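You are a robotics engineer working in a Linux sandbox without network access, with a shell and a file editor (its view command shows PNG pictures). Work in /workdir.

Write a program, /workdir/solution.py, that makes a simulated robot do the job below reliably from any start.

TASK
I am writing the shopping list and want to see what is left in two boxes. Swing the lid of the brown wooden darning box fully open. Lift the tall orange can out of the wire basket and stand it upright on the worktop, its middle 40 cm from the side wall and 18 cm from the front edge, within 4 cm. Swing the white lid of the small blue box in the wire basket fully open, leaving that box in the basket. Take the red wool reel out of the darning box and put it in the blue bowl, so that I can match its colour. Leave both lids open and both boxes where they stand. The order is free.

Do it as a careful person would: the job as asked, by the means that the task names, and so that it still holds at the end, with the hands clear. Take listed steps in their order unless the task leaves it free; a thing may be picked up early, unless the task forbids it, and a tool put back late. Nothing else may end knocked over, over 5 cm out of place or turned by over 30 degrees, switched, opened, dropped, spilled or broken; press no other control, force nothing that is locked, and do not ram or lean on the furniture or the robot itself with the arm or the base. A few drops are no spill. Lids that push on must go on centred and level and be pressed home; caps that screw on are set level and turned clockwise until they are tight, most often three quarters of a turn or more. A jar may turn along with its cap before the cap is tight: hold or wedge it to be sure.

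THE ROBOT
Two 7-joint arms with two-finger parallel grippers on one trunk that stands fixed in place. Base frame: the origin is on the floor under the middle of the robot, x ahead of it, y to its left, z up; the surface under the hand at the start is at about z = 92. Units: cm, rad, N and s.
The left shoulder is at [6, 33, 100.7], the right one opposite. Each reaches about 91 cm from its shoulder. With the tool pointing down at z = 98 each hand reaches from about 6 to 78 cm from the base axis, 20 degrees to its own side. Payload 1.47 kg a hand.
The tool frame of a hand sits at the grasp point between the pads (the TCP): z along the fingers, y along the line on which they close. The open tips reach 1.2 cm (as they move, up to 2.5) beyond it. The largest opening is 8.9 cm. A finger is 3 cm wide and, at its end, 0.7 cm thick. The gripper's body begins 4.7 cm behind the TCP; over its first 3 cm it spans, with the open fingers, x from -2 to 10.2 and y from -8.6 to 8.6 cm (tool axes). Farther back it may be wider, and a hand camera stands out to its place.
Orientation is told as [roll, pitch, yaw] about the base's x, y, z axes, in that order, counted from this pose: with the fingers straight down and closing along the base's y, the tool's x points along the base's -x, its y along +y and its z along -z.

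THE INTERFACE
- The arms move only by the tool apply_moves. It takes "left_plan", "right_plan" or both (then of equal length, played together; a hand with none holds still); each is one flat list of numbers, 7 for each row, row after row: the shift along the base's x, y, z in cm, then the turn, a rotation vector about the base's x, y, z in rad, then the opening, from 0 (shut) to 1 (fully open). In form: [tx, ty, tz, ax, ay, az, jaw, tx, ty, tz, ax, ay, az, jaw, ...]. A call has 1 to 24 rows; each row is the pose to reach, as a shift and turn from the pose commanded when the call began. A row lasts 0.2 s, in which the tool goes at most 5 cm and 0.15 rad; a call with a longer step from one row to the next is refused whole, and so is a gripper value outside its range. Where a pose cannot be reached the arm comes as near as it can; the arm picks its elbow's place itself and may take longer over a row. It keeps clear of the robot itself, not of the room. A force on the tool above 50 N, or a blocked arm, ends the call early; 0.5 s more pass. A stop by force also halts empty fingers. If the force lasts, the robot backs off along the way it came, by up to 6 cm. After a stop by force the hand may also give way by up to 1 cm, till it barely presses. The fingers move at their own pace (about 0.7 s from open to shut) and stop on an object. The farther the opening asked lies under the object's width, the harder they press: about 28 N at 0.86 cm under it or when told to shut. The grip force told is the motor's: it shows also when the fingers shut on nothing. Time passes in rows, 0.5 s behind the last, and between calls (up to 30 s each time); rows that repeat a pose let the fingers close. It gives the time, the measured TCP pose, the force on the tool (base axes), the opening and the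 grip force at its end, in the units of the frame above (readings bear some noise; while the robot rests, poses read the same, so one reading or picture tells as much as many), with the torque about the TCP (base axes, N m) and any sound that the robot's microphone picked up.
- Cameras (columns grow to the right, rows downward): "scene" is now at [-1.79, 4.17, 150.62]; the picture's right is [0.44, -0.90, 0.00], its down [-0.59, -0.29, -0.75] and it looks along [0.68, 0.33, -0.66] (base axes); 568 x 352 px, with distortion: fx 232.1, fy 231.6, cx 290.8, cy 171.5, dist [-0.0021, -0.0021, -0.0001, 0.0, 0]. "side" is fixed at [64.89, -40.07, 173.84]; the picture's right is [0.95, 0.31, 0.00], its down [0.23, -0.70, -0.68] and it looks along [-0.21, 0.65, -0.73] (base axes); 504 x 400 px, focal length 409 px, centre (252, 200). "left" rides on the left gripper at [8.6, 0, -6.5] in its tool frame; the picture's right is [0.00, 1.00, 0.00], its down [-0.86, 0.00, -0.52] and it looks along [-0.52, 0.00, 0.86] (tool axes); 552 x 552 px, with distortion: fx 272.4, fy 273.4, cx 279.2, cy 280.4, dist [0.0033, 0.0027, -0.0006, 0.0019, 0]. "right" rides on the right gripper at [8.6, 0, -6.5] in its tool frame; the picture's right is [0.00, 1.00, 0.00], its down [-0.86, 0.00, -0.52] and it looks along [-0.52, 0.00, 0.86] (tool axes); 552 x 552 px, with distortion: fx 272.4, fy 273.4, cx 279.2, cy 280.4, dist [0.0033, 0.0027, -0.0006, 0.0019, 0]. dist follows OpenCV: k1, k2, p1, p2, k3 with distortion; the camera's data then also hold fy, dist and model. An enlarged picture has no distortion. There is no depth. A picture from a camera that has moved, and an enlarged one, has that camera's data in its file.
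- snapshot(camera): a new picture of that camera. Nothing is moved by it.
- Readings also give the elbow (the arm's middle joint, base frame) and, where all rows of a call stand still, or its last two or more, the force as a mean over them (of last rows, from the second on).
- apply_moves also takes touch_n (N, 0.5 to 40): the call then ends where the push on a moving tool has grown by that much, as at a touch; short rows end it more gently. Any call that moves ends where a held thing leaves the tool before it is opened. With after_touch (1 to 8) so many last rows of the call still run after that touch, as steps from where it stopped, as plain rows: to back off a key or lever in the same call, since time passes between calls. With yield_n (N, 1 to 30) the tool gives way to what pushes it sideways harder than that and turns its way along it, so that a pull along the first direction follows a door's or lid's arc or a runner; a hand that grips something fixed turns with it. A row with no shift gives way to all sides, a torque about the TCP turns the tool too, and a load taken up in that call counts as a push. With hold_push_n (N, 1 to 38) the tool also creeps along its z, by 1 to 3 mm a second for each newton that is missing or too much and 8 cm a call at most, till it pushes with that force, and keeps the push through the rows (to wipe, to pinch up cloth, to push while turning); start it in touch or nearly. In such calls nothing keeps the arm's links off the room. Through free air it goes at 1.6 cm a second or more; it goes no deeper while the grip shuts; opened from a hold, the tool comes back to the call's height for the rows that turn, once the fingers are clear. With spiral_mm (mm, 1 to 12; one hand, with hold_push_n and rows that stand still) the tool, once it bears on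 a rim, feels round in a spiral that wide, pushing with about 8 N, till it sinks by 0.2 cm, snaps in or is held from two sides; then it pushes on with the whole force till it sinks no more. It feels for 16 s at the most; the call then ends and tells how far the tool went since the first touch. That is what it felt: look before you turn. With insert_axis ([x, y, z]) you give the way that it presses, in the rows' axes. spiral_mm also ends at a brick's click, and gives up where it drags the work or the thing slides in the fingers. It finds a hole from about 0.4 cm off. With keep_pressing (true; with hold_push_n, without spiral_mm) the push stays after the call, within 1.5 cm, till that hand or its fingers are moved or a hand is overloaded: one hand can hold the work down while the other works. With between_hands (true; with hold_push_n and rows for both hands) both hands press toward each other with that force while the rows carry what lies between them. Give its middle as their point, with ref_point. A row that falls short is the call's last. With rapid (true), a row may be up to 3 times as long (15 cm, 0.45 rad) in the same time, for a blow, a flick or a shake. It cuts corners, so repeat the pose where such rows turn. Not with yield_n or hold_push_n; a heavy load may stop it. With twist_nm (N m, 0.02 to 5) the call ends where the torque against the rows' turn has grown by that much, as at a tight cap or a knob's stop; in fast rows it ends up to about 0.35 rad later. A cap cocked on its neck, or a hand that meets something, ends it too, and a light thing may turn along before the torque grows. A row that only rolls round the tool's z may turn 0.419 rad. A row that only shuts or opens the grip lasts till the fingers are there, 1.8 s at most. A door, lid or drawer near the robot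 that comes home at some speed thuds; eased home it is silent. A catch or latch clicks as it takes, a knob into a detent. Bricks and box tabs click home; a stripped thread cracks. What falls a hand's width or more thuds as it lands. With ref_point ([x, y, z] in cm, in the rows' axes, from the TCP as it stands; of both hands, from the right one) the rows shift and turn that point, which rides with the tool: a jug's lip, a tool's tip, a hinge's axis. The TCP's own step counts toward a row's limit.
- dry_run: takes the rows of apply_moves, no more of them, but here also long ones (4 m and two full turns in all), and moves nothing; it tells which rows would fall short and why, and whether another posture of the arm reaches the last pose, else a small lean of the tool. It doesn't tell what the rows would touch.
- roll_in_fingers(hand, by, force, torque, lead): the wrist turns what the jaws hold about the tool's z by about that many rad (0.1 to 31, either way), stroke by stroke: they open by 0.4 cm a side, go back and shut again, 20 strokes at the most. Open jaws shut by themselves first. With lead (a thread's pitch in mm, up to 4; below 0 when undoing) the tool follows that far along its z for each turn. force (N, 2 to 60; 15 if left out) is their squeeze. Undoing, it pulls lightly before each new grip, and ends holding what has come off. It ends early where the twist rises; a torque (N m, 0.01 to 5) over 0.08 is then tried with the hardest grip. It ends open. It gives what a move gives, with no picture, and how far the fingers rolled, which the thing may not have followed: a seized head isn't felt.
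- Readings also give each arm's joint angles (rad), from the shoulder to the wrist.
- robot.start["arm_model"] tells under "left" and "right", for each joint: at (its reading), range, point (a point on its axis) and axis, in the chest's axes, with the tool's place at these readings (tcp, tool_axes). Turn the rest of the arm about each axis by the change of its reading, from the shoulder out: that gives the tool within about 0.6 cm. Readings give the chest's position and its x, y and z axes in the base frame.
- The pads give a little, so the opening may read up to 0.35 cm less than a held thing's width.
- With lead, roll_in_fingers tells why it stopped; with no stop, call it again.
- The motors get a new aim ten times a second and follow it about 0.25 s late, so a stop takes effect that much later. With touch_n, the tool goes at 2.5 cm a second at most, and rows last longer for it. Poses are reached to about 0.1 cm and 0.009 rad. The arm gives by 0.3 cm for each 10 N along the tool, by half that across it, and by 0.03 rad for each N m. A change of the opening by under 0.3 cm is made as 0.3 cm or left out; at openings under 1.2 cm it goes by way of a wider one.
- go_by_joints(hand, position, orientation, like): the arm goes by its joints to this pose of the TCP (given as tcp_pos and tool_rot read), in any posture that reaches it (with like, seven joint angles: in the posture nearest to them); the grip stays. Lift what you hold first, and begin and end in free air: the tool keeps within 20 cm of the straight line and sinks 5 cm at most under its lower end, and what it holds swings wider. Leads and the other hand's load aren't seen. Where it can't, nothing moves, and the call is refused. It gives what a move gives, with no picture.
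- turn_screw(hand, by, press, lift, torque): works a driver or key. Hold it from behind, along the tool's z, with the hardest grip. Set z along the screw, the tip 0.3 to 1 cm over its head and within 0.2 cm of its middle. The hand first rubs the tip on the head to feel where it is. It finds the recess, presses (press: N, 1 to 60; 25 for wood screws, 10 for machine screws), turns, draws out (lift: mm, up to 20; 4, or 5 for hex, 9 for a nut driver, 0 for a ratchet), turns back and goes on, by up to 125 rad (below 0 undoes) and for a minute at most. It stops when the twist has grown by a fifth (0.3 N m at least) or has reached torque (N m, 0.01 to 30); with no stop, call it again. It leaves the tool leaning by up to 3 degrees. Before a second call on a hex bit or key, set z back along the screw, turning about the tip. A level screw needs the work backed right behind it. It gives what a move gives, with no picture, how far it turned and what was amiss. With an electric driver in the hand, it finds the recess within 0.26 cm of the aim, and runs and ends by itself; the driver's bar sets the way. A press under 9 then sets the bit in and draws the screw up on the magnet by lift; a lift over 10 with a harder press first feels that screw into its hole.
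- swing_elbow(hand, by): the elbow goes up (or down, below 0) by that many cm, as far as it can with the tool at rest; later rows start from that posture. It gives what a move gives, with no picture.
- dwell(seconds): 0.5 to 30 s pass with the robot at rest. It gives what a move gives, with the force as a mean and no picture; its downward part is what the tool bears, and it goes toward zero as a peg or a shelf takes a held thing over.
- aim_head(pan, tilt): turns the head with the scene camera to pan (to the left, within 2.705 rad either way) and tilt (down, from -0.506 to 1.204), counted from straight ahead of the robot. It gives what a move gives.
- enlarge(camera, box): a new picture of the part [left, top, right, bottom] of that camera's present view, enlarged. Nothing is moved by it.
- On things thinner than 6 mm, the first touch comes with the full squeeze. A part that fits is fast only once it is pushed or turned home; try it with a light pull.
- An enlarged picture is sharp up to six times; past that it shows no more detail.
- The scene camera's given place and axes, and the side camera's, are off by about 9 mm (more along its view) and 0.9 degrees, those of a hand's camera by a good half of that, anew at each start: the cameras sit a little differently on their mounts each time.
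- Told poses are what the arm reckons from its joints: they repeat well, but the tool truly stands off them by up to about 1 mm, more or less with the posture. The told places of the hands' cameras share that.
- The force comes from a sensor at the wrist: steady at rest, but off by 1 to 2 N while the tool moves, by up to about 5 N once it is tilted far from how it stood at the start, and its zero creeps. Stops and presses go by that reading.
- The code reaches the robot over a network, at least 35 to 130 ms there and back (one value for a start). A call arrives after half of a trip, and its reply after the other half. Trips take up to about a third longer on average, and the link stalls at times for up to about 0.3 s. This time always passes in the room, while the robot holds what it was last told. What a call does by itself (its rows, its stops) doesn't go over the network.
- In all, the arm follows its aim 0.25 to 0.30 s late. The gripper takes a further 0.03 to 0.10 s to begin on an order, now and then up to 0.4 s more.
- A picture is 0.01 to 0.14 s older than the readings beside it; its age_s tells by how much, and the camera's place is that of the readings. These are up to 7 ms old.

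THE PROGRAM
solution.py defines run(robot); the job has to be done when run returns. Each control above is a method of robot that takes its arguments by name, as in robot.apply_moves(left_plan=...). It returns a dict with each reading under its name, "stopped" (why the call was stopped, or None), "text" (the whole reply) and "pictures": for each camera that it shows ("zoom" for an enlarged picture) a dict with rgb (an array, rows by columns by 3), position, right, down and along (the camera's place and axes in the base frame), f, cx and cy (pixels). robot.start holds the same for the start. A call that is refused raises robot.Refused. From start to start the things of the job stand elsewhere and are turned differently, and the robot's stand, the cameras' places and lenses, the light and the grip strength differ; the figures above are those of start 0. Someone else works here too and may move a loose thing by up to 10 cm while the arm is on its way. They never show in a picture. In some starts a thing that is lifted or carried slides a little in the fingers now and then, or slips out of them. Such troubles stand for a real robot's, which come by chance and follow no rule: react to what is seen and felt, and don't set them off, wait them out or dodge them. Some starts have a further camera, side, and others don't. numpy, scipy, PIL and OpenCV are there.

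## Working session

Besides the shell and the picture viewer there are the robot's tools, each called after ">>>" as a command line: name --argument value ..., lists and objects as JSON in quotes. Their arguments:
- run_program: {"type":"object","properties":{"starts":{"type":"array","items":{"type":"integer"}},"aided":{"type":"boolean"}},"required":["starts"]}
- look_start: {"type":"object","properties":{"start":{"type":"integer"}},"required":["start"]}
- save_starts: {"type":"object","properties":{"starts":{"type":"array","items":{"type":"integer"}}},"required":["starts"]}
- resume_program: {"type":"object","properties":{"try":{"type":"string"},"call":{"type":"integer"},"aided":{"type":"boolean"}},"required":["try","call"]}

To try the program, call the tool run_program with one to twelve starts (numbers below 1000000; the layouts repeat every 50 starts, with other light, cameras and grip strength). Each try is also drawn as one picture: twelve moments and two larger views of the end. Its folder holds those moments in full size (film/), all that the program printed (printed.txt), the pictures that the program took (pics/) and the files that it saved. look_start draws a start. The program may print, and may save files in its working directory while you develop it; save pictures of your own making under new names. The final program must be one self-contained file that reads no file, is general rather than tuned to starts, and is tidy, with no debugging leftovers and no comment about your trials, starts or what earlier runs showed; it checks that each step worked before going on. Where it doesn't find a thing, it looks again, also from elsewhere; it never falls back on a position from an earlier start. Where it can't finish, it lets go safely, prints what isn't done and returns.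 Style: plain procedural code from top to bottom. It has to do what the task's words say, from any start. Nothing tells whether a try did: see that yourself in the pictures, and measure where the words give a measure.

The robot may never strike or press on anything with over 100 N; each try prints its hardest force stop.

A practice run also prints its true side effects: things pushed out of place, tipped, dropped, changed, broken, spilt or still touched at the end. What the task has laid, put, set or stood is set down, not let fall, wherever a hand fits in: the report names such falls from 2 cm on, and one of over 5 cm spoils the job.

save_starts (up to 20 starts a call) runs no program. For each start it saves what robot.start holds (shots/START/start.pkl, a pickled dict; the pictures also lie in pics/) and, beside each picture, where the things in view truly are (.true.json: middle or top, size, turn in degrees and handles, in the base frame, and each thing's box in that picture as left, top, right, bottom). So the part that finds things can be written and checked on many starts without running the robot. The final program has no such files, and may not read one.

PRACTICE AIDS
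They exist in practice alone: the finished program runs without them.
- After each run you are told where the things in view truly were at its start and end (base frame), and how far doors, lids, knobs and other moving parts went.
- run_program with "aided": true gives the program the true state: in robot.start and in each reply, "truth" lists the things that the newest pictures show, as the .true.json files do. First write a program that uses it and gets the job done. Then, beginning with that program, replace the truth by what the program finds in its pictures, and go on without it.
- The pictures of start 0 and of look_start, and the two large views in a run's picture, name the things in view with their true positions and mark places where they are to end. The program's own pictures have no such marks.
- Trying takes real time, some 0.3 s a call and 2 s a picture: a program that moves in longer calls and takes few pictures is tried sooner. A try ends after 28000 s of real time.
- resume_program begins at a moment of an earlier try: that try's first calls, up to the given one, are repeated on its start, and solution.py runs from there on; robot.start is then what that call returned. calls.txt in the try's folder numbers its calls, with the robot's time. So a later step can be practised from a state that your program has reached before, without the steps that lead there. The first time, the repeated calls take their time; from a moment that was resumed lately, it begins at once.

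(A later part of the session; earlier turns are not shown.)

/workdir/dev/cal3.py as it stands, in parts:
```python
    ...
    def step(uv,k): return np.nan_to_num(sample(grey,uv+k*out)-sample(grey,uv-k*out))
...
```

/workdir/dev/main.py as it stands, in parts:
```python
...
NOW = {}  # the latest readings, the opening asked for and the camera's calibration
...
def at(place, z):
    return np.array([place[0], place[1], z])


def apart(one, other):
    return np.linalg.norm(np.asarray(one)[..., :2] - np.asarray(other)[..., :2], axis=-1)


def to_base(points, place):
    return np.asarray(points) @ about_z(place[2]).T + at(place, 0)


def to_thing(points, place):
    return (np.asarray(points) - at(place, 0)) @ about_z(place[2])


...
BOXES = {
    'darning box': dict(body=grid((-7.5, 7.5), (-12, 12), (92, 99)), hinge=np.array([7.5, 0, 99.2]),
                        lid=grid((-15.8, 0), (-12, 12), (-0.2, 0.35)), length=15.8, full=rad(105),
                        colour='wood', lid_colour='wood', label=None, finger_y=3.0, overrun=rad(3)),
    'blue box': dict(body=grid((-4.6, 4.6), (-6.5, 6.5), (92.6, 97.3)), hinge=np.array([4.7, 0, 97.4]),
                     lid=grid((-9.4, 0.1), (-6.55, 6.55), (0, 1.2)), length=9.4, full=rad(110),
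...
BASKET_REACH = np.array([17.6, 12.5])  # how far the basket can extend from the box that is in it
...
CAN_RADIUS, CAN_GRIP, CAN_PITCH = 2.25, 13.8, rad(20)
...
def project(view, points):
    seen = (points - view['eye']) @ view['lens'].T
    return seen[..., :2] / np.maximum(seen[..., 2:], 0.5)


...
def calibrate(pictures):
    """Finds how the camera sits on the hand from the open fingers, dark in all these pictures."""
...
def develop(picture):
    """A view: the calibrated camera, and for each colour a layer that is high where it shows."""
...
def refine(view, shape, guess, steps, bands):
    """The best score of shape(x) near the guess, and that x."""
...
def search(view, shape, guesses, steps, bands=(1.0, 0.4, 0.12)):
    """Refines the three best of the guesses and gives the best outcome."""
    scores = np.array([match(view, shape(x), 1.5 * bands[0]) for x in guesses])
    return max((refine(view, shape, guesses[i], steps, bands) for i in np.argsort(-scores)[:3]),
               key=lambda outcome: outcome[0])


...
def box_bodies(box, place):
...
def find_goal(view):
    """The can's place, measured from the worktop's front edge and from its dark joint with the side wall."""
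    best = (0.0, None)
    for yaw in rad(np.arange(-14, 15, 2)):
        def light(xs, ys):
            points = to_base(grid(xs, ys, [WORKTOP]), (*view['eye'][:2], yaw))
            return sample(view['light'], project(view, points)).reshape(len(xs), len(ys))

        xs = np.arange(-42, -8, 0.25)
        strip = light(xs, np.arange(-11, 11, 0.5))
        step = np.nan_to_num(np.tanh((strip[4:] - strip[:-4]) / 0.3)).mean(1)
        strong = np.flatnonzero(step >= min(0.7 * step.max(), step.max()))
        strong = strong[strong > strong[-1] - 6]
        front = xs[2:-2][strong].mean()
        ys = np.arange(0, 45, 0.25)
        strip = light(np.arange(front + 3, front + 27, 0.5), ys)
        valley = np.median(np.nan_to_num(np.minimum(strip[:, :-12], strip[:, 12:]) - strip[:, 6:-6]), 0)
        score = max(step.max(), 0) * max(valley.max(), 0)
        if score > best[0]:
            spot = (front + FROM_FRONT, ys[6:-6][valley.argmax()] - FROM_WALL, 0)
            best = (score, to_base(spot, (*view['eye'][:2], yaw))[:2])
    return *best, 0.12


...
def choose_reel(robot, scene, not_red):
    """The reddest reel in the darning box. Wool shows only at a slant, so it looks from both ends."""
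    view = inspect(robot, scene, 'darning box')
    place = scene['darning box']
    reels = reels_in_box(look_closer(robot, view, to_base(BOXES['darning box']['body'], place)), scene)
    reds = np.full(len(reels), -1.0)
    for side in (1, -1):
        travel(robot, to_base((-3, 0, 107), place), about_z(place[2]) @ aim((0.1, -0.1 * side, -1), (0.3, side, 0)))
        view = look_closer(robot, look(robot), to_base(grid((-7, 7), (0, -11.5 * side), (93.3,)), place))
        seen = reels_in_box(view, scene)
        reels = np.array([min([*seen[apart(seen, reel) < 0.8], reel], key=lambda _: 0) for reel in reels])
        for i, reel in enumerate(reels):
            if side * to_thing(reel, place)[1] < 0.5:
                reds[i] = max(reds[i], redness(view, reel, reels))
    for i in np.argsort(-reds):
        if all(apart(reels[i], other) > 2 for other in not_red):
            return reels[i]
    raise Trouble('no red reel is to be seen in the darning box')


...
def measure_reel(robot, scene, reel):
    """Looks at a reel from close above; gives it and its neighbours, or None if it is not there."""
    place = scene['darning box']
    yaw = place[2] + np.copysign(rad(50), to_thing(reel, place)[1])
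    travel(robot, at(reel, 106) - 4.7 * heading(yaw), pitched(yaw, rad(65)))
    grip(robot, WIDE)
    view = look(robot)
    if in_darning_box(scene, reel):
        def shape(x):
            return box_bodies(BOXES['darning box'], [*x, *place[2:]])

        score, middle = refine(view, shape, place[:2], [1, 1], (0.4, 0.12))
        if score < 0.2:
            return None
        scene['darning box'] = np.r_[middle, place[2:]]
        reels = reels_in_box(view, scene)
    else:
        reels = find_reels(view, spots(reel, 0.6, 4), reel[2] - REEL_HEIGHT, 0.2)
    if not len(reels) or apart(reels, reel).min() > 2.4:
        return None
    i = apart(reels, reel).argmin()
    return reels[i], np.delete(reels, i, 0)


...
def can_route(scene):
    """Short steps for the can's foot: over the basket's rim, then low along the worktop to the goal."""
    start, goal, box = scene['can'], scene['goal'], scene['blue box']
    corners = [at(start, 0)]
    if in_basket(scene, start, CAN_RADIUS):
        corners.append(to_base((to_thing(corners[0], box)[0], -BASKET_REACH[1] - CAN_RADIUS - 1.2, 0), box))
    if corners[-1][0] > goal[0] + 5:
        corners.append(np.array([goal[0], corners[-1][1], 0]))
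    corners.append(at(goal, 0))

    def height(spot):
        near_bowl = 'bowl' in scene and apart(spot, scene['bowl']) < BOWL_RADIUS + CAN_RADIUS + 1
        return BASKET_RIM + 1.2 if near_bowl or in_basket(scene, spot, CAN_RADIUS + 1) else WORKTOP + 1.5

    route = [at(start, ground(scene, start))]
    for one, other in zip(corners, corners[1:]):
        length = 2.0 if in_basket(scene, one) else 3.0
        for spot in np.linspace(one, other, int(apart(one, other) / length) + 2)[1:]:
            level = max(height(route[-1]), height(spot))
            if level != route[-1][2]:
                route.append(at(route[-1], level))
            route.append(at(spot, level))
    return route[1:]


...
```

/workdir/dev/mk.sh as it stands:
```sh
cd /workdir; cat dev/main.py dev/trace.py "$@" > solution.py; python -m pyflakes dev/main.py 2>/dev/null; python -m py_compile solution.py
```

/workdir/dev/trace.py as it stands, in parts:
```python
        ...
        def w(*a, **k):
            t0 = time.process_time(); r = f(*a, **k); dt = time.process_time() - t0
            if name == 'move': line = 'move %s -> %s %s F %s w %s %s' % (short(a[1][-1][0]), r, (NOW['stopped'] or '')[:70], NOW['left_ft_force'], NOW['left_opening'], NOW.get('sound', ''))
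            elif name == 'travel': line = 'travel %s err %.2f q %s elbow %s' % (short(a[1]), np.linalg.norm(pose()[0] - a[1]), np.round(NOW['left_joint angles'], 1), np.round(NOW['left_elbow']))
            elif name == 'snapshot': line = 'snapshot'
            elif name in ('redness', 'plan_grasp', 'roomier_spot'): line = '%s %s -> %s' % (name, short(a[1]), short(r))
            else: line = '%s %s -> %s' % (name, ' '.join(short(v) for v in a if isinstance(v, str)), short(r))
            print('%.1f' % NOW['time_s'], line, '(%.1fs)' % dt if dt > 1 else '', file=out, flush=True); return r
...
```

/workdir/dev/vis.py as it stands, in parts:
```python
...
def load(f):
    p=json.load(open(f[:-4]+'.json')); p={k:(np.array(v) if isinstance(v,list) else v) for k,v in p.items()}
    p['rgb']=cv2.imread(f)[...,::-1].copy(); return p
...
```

```bash
cd /workdir/dev; cat > rp.py <<'EOF'
from main import *
import main, json, glob, os, re
from PIL import Image
np.set_printoptions(precision=2, suppress=True, linewidth=200)
def pics(run):
    o=[]
    for j in sorted(glob.glob(f'/workdir/runs/{run}/pics/*.json')):
        b=os.path.basename(j)
        if b.startswith('000') or '.true' in b: continue
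        p=json.load(open(j)); p['rgb']=np.array(Image.open(j[:-5]+'.png').convert('RGB')); p['name']=b[:-5]; o.append(p)
    return o
def setup(run):
    P=pics(run); NOW['offset']=calibrate(P[:3]); w=np.median(P[1]['rgb'][170:400,150:400].reshape(-1,3),0); NOW['gains']=(w.mean()/w).astype('f4')
    return P
def draw(view,bodies,img=None,col=(0,255,0)):
    img=np.clip(view['rgb'],0,255).astype('u1').copy() if img is None else img
    for pts,_ in bodies:
        h=cv2.convexHull(project(view,pts).astype('f4'))[:,0]
        cv2.polylines(img,[np.round(h*16).astype('i4')],True,col,1,cv2.LINE_AA,4)
    return img
def save(imgs,cols=3,size=None):
    if size: imgs=[cv2.resize(i,(size,size),interpolation=cv2.INTER_AREA) for i in imgs]
    imgs=list(imgs)
    while len(imgs)%cols: imgs.append(np.zeros_like(imgs[0]))
    Image.fromarray(np.vstack([np.hstack(imgs[i:i+cols]) for i in range(0,len(imgs),cols)])).save('/workdir/dev/m.png')
EOF
cat > c1.py <<'EOF'
from rp import *
B={13:(47.2,9.4),10:(57.2,7.0),30:(57.2,-1.7),5:(52.2,8.6),14:(57.2,6.2),9:(57.2,.8),46:(57.2,7.8),19:(43.1,13)}
ims=[]
for s,b in B.items():
    P=setup(f'017_start{s}'); o=[]
    for p in P:
        if 'left' in p['name'] and abs(p['position'][2]-115.5)<1.5 and p['along'][1]<-0.1 and abs(p['position'][0]-b[0])<6:
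            v=develop(p); sh=lambda x: box_bodies(BOXES['darning box'],[*x,0,1.83])
            sc,x=refine(v,sh,np.array(b)+0.2,[1,1],(0.4,0.12)); o.append('%s %.2f %s'%(p['name'],sc,np.round(x-b,2)))
            if s in(30,13,14) and len(o)==2: ims.append(draw(v,sh(x)))
    print(s,NOW['offset'],o)
save(ims)
EOF
python c1.py
```

```text
13 [ 0.18 -0.09  0.24  0.   -0.    0.01] []
10 [ 0.54  0.15 -1.1   0.   -0.   -0.01] []
30 [ 0.3   0.06 -0.35 -0.   -0.    0.  ] []
5 [ 0.33 -0.3   0.63 -0.01 -0.    0.  ] []
14 [ 0.22 -0.18  1.38 -0.    0.   -0.  ] []
9 [ 0.19 -0.1   0.51 -0.   -0.01  0.01] []
46 [ 0.52 -0.03 -0.18  0.    0.01  0.01] []
19 [-0.04 -0.13 -0.65 -0.    0.    0.  ] []Traceback (most recent call last):
  File "/workdir/dev/c1.py", line 12, in <module>
    save(ims)
    ~~~~^^^^^
  File "/workdir/dev/rp.py", line 25, in save
    Image.fromarray(np.vstack([np.hstack(imgs[i:i+cols]) for i in range(0,len(imgs),cols)])).save('/workdir/dev/m.png')
                    ~~~~~~~~~^^^^^^^^^^^^^^^^^^^^^^^^^^^^^^^^^^^^^^^^^^^^^^^^^^^^^^^^^^^^^^
    return _nx.concatenate(arrs, 0, dtype=dtype, casting=casting)
           ~~~~~~~~~~~~~~~^^^^^^^^^^^^^^^^^^^^^^^^^^^^^^^^^^^^^^^
ValueError: need at least one array to concatenate
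```

```bash
cd /workdir/dev; python -c "
from rp import *
for p in pics('017_start30')[:24]: print(p['name'],p['position'],p['along'])"
```

```text
003_left [22.58, 23.66, 132.21] [0.5166, -0.0015, -0.8562]
006_left [47.99, 42.12, 139.94] [0.0012, -0.0004, -1.0]
008_left [48.01, 16.03, 139.93] [-0.0009, -0.0027, -1.0]
012_left [57.97, -0.14, 130.88] [-0.0043, 0.0005, -1.0]
024_left [58.31, -1.43, 130.94] [-0.0027, -0.0026, -1.0]
026_left [58.52, -1.43, 130.93] [-0.0032, -0.0025, -1.0]
027_zoom [58.5, -1.45, 130.93] [-0.0028, -0.0026, -1.0]
029_left [56.39, 7.41, 112.81] [-0.0696, -0.5764, -0.8142]
030_zoom [56.39, 7.42, 112.84] [-0.0696, -0.5764, -0.8142]
033_left [56.28, -10.36, 112.78] [-0.0614, 0.5808, -0.8117]
034_zoom [56.28, -10.36, 112.77] [-0.0616, 0.5808, -0.8118]
036_left [53.89, -10.22, 115.52] [-0.0671, 0.0797, -0.9945]
048_left [54.79, -9.84, 115.47] [-0.0668, 0.0843, -0.9942]
053_left [47.54, -5.9, 127.96] [-0.0014, 0.0011, -1.0]
057_left [58.28, -1.57, 130.95] [-0.0028, 0.0008, -1.0]
058_zoom [58.28, -1.56, 130.95] [-0.0027, 0.0007, -1.0]
060_left [56.46, 7.46, 112.76] [-0.0755, -0.5753, -0.8145]
061_zoom [56.47, 7.47, 112.82] [-0.0752, -0.5758, -0.8142]
064_left [56.27, -10.29, 112.83] [-0.0599, 0.5767, -0.8148]
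065_zoom [56.27, -10.29, 112.83] [-0.0601, 0.5767, -0.8147]
067_left [55.58, -9.4, 115.45] [-0.067, 0.0812, -0.9945]
072_left [48.31, -5.55, 127.98] [-0.0001, 0.0014, -1.0]
076_left [58.55, -1.39, 130.97] [-0.0016, -0.0009, -1.0]
077_zoom [58.55, -1.39, 130.98] [-0.0015, -0.001, -1.0]
```

```bash
cd /workdir/dev; sed -i "s/p\['along'\]\[1\]<-0.1/p['along'][1]>0.05/" c1.py; python c1.py
```

```text
13 [ 0.18 -0.09  0.24  0.   -0.    0.01] ['035_left 0.19 [-0.13  0.12]', '046_left 0.17 [-0.1   0.14]', '058_left 0.18 [-0.07  0.17]', '069_left 0.19 [-0.09  0.18]']
10 [ 0.54  0.15 -1.1   0.   -0.   -0.01] ['035_left 0.20 [0.06 0.07]', '047_left 0.18 [0.09 0.09]']
30 [ 0.3   0.06 -0.35 -0.   -0.    0.  ] ['036_left 0.17 [0.07 0.09]', '048_left 0.16 [0.14 0.08]', '067_left 0.16 [0.15 0.16]', '086_left 0.17 [0.16 0.16]', '098_left 0.17 [0.14 0.14]']
5 [ 0.33 -0.3   0.63 -0.01 -0.    0.  ] ['035_left 0.18 [ 0.06 -0.18]', '046_left 0.19 [ 0.08 -0.2 ]']
14 [ 0.22 -0.18  1.38 -0.    0.   -0.  ] ['035_left 0.21 [0.08 0.1 ]', '046_left 0.21 [0.12 0.12]', '058_left 0.21 [0.14 0.14]', '069_left 0.21 [0.13 0.14]']
9 [ 0.19 -0.1   0.51 -0.   -0.01  0.01] ['036_left 0.22 [0.18 0.06]', '048_left 0.21 [0.23 0.05]']
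46 [ 0.52 -0.03 -0.18  0.    0.01  0.01] ['035_left 0.22 [0.04 0.06]', '046_left 0.21 [0.1  0.12]']
19 [-0.04 -0.13 -0.65 -0.    0.    0.  ] ['035_left 0.23 [-0.01  0.01]', '046_left 0.25 [0.02 0.06]']
```

View /workdir/dev/m.png

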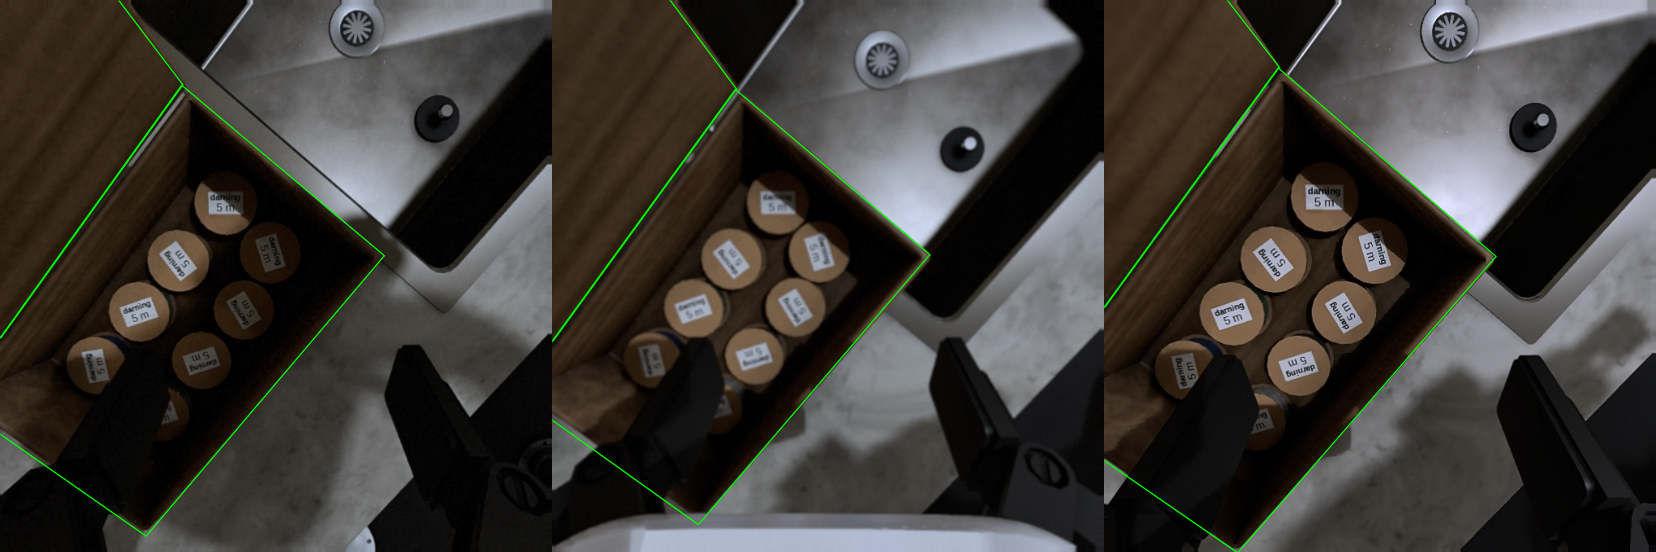

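```bash
cd /workdir; python - <<'EOF'
p='dev/main.py'; s=open(p).read()
def rep(a,b):
    global s
    assert s.count(a)==1,a
    s=s.replace(a,b)
rep("""        reels = np.array([min([*seen[apart(seen, reel) < 0.8], reel], key=lambda _: 0) for reel in reels])
""","""        for reel in seen:
            reels[apart(reels, reel) < 0.8] = reel
""")
rep("""        step = np.nan_to_num(np.tanh((strip[4:] - strip[:-4]) / 0.3)).mean(1)
        strong = np.flatnonzero(step >= min(0.7 * step.max(), step.max()))
""","""        step = np.nan_to_num(np.tanh((strip[4:] - strip[:-4]) / 0.3)).mean(1).clip(0)
        strong = np.flatnonzero(step >= 0.7 * step.max())
""")
rep("score = max(step.max(), 0) * max(valley.max(), 0)","score = step.max() * valley.max()")
rep("""        if score < 0.2:
            return None
        scene['darning box']""","""        if score < 0.1 or apart(middle, place) > 1:
            return None
        scene['darning box']""")
rep("""        corners.append(to_base((to_thing(corners[0], box)[0], -BASKET_REACH[1] - CAN_RADIUS - 1.2, 0), box))
    if corners[-1][0] > goal[0] + 5:
        corners.append(np.array([goal[0], corners[-1][1], 0]))
""","""        corners.append(to_base((to_thing(corners[0], box)[0], -BASKET_REACH[1] - CAN_RADIUS - 1.2, 0), box))
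    if corners[-1][0] > goal[0] + 5:
        corners.append(to_base((to_thing(at(goal, 0), box)[0], to_thing(corners[-1], box)[1], 0), box))
""")
open(p,'w').write(s)
EOF
sh dev/mk.sh
cat > dev/ts.py <<'EOF'
import sys,glob,re,os
for d in sorted(glob.glob('/workdir/runs/%s_start*'%sys.argv[1])):
    L=open(d+'/trace.txt').read().split('\n')
    holds=[float(re.search(r'\[([\d.]+)',l).group(1)) if '[' in l else -1 for l in L if 'measure_hold' in l]
    n=lambda k:sum(k in l for l in L)
    sure={}
    for l in L:
        m=re.search(r' find (.*) -> \((-?[\d.]+)',l)
        if m: sure[m.group(1)]=min(sure.get(m.group(1),9),float(m.group(2)))
    red=[re.search(r'-> (\S+)',l).group(1) for l in L if 'redness' in l and '94.1]' not in l]
    rooms=[re.search(r'-> \((\S+)',L[i]).group(1) for i in range(1,len(L)) if 'plan_grasp' in L[i] and 'find_reels' in L[i-1]]
    print(os.path.basename(d),L[-2].split()[0],'hold',min(holds,default=0),max(holds,default=0),'take_can',n('take_can'),'take_reel',n('take_reel'),'rooms',rooms,'red',red,'falses',n('-> False'),'sure',list(sure.values()),open(d+'/printed.txt').read().strip()[-100:])
EOF
python dev/ts.py 017
```

```text
017_start10 174.6 hold 13.38 13.98 take_can 1 take_reel 1 rooms ['-0.52', '0.10'] red ['0.69'] falses 2 sure [1.55, 1.35, 2.11, 1.51, 3.3] Done.
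017_start13 208.6 hold 13.81 14.19 take_can 1 take_reel 1 rooms ['-0.52', '0.04', '0.04', '0.11'] red ['1.00'] falses 2 sure [1.46, 1.23, 2.11, 1.54, 2.94] Done.
017_start14 194.1 hold 13.63 13.79 take_can 1 take_reel 1 rooms ['-0.52', '-0.04', '0.10', '0.17'] red ['0.92'] falses 2 sure [1.67, 1.64, 2.19, 1.35, 3.49] Done.
017_start19 160.6 hold 13.1 13.93 take_can 1 take_reel 1 rooms ['-0.52', '0.23'] red ['0.88'] falses 2 sure [1.7, 1.57, 2.23, 1.45, 3.04] Done.
017_start30 226.0 hold 13.64 13.89 take_can 1 take_reel 3 rooms ['-0.52', '0.04', '0.27'] red ['0.68'] falses 2 sure [1.32, 1.68, 1.86, 1.49, 2.79] Done.
017_start46 164.5 hold 13.69 13.94 take_can 1 take_reel 1 rooms ['-0.52', '0.15'] red ['0.82'] falses 2 sure [1.67, 1.3, 2.17, 1.5, 3.58] Done.
017_start5 168.3 hold 13.61 13.82 take_can 1 take_reel 1 rooms ['-0.52', '0.13'] red ['0.84'] falses 2 sure [1.72, 1.16, 2.23, 1.46, 3.81] Done.
017_start9 170.4 hold 13.63 13.91 take_can 1 take_reel 1 rooms ['-0.52', '0.21'] red ['1.02'] falses 2 sure [1.67, 1.55, 2.12, 1.45, 4.58] Done.
```

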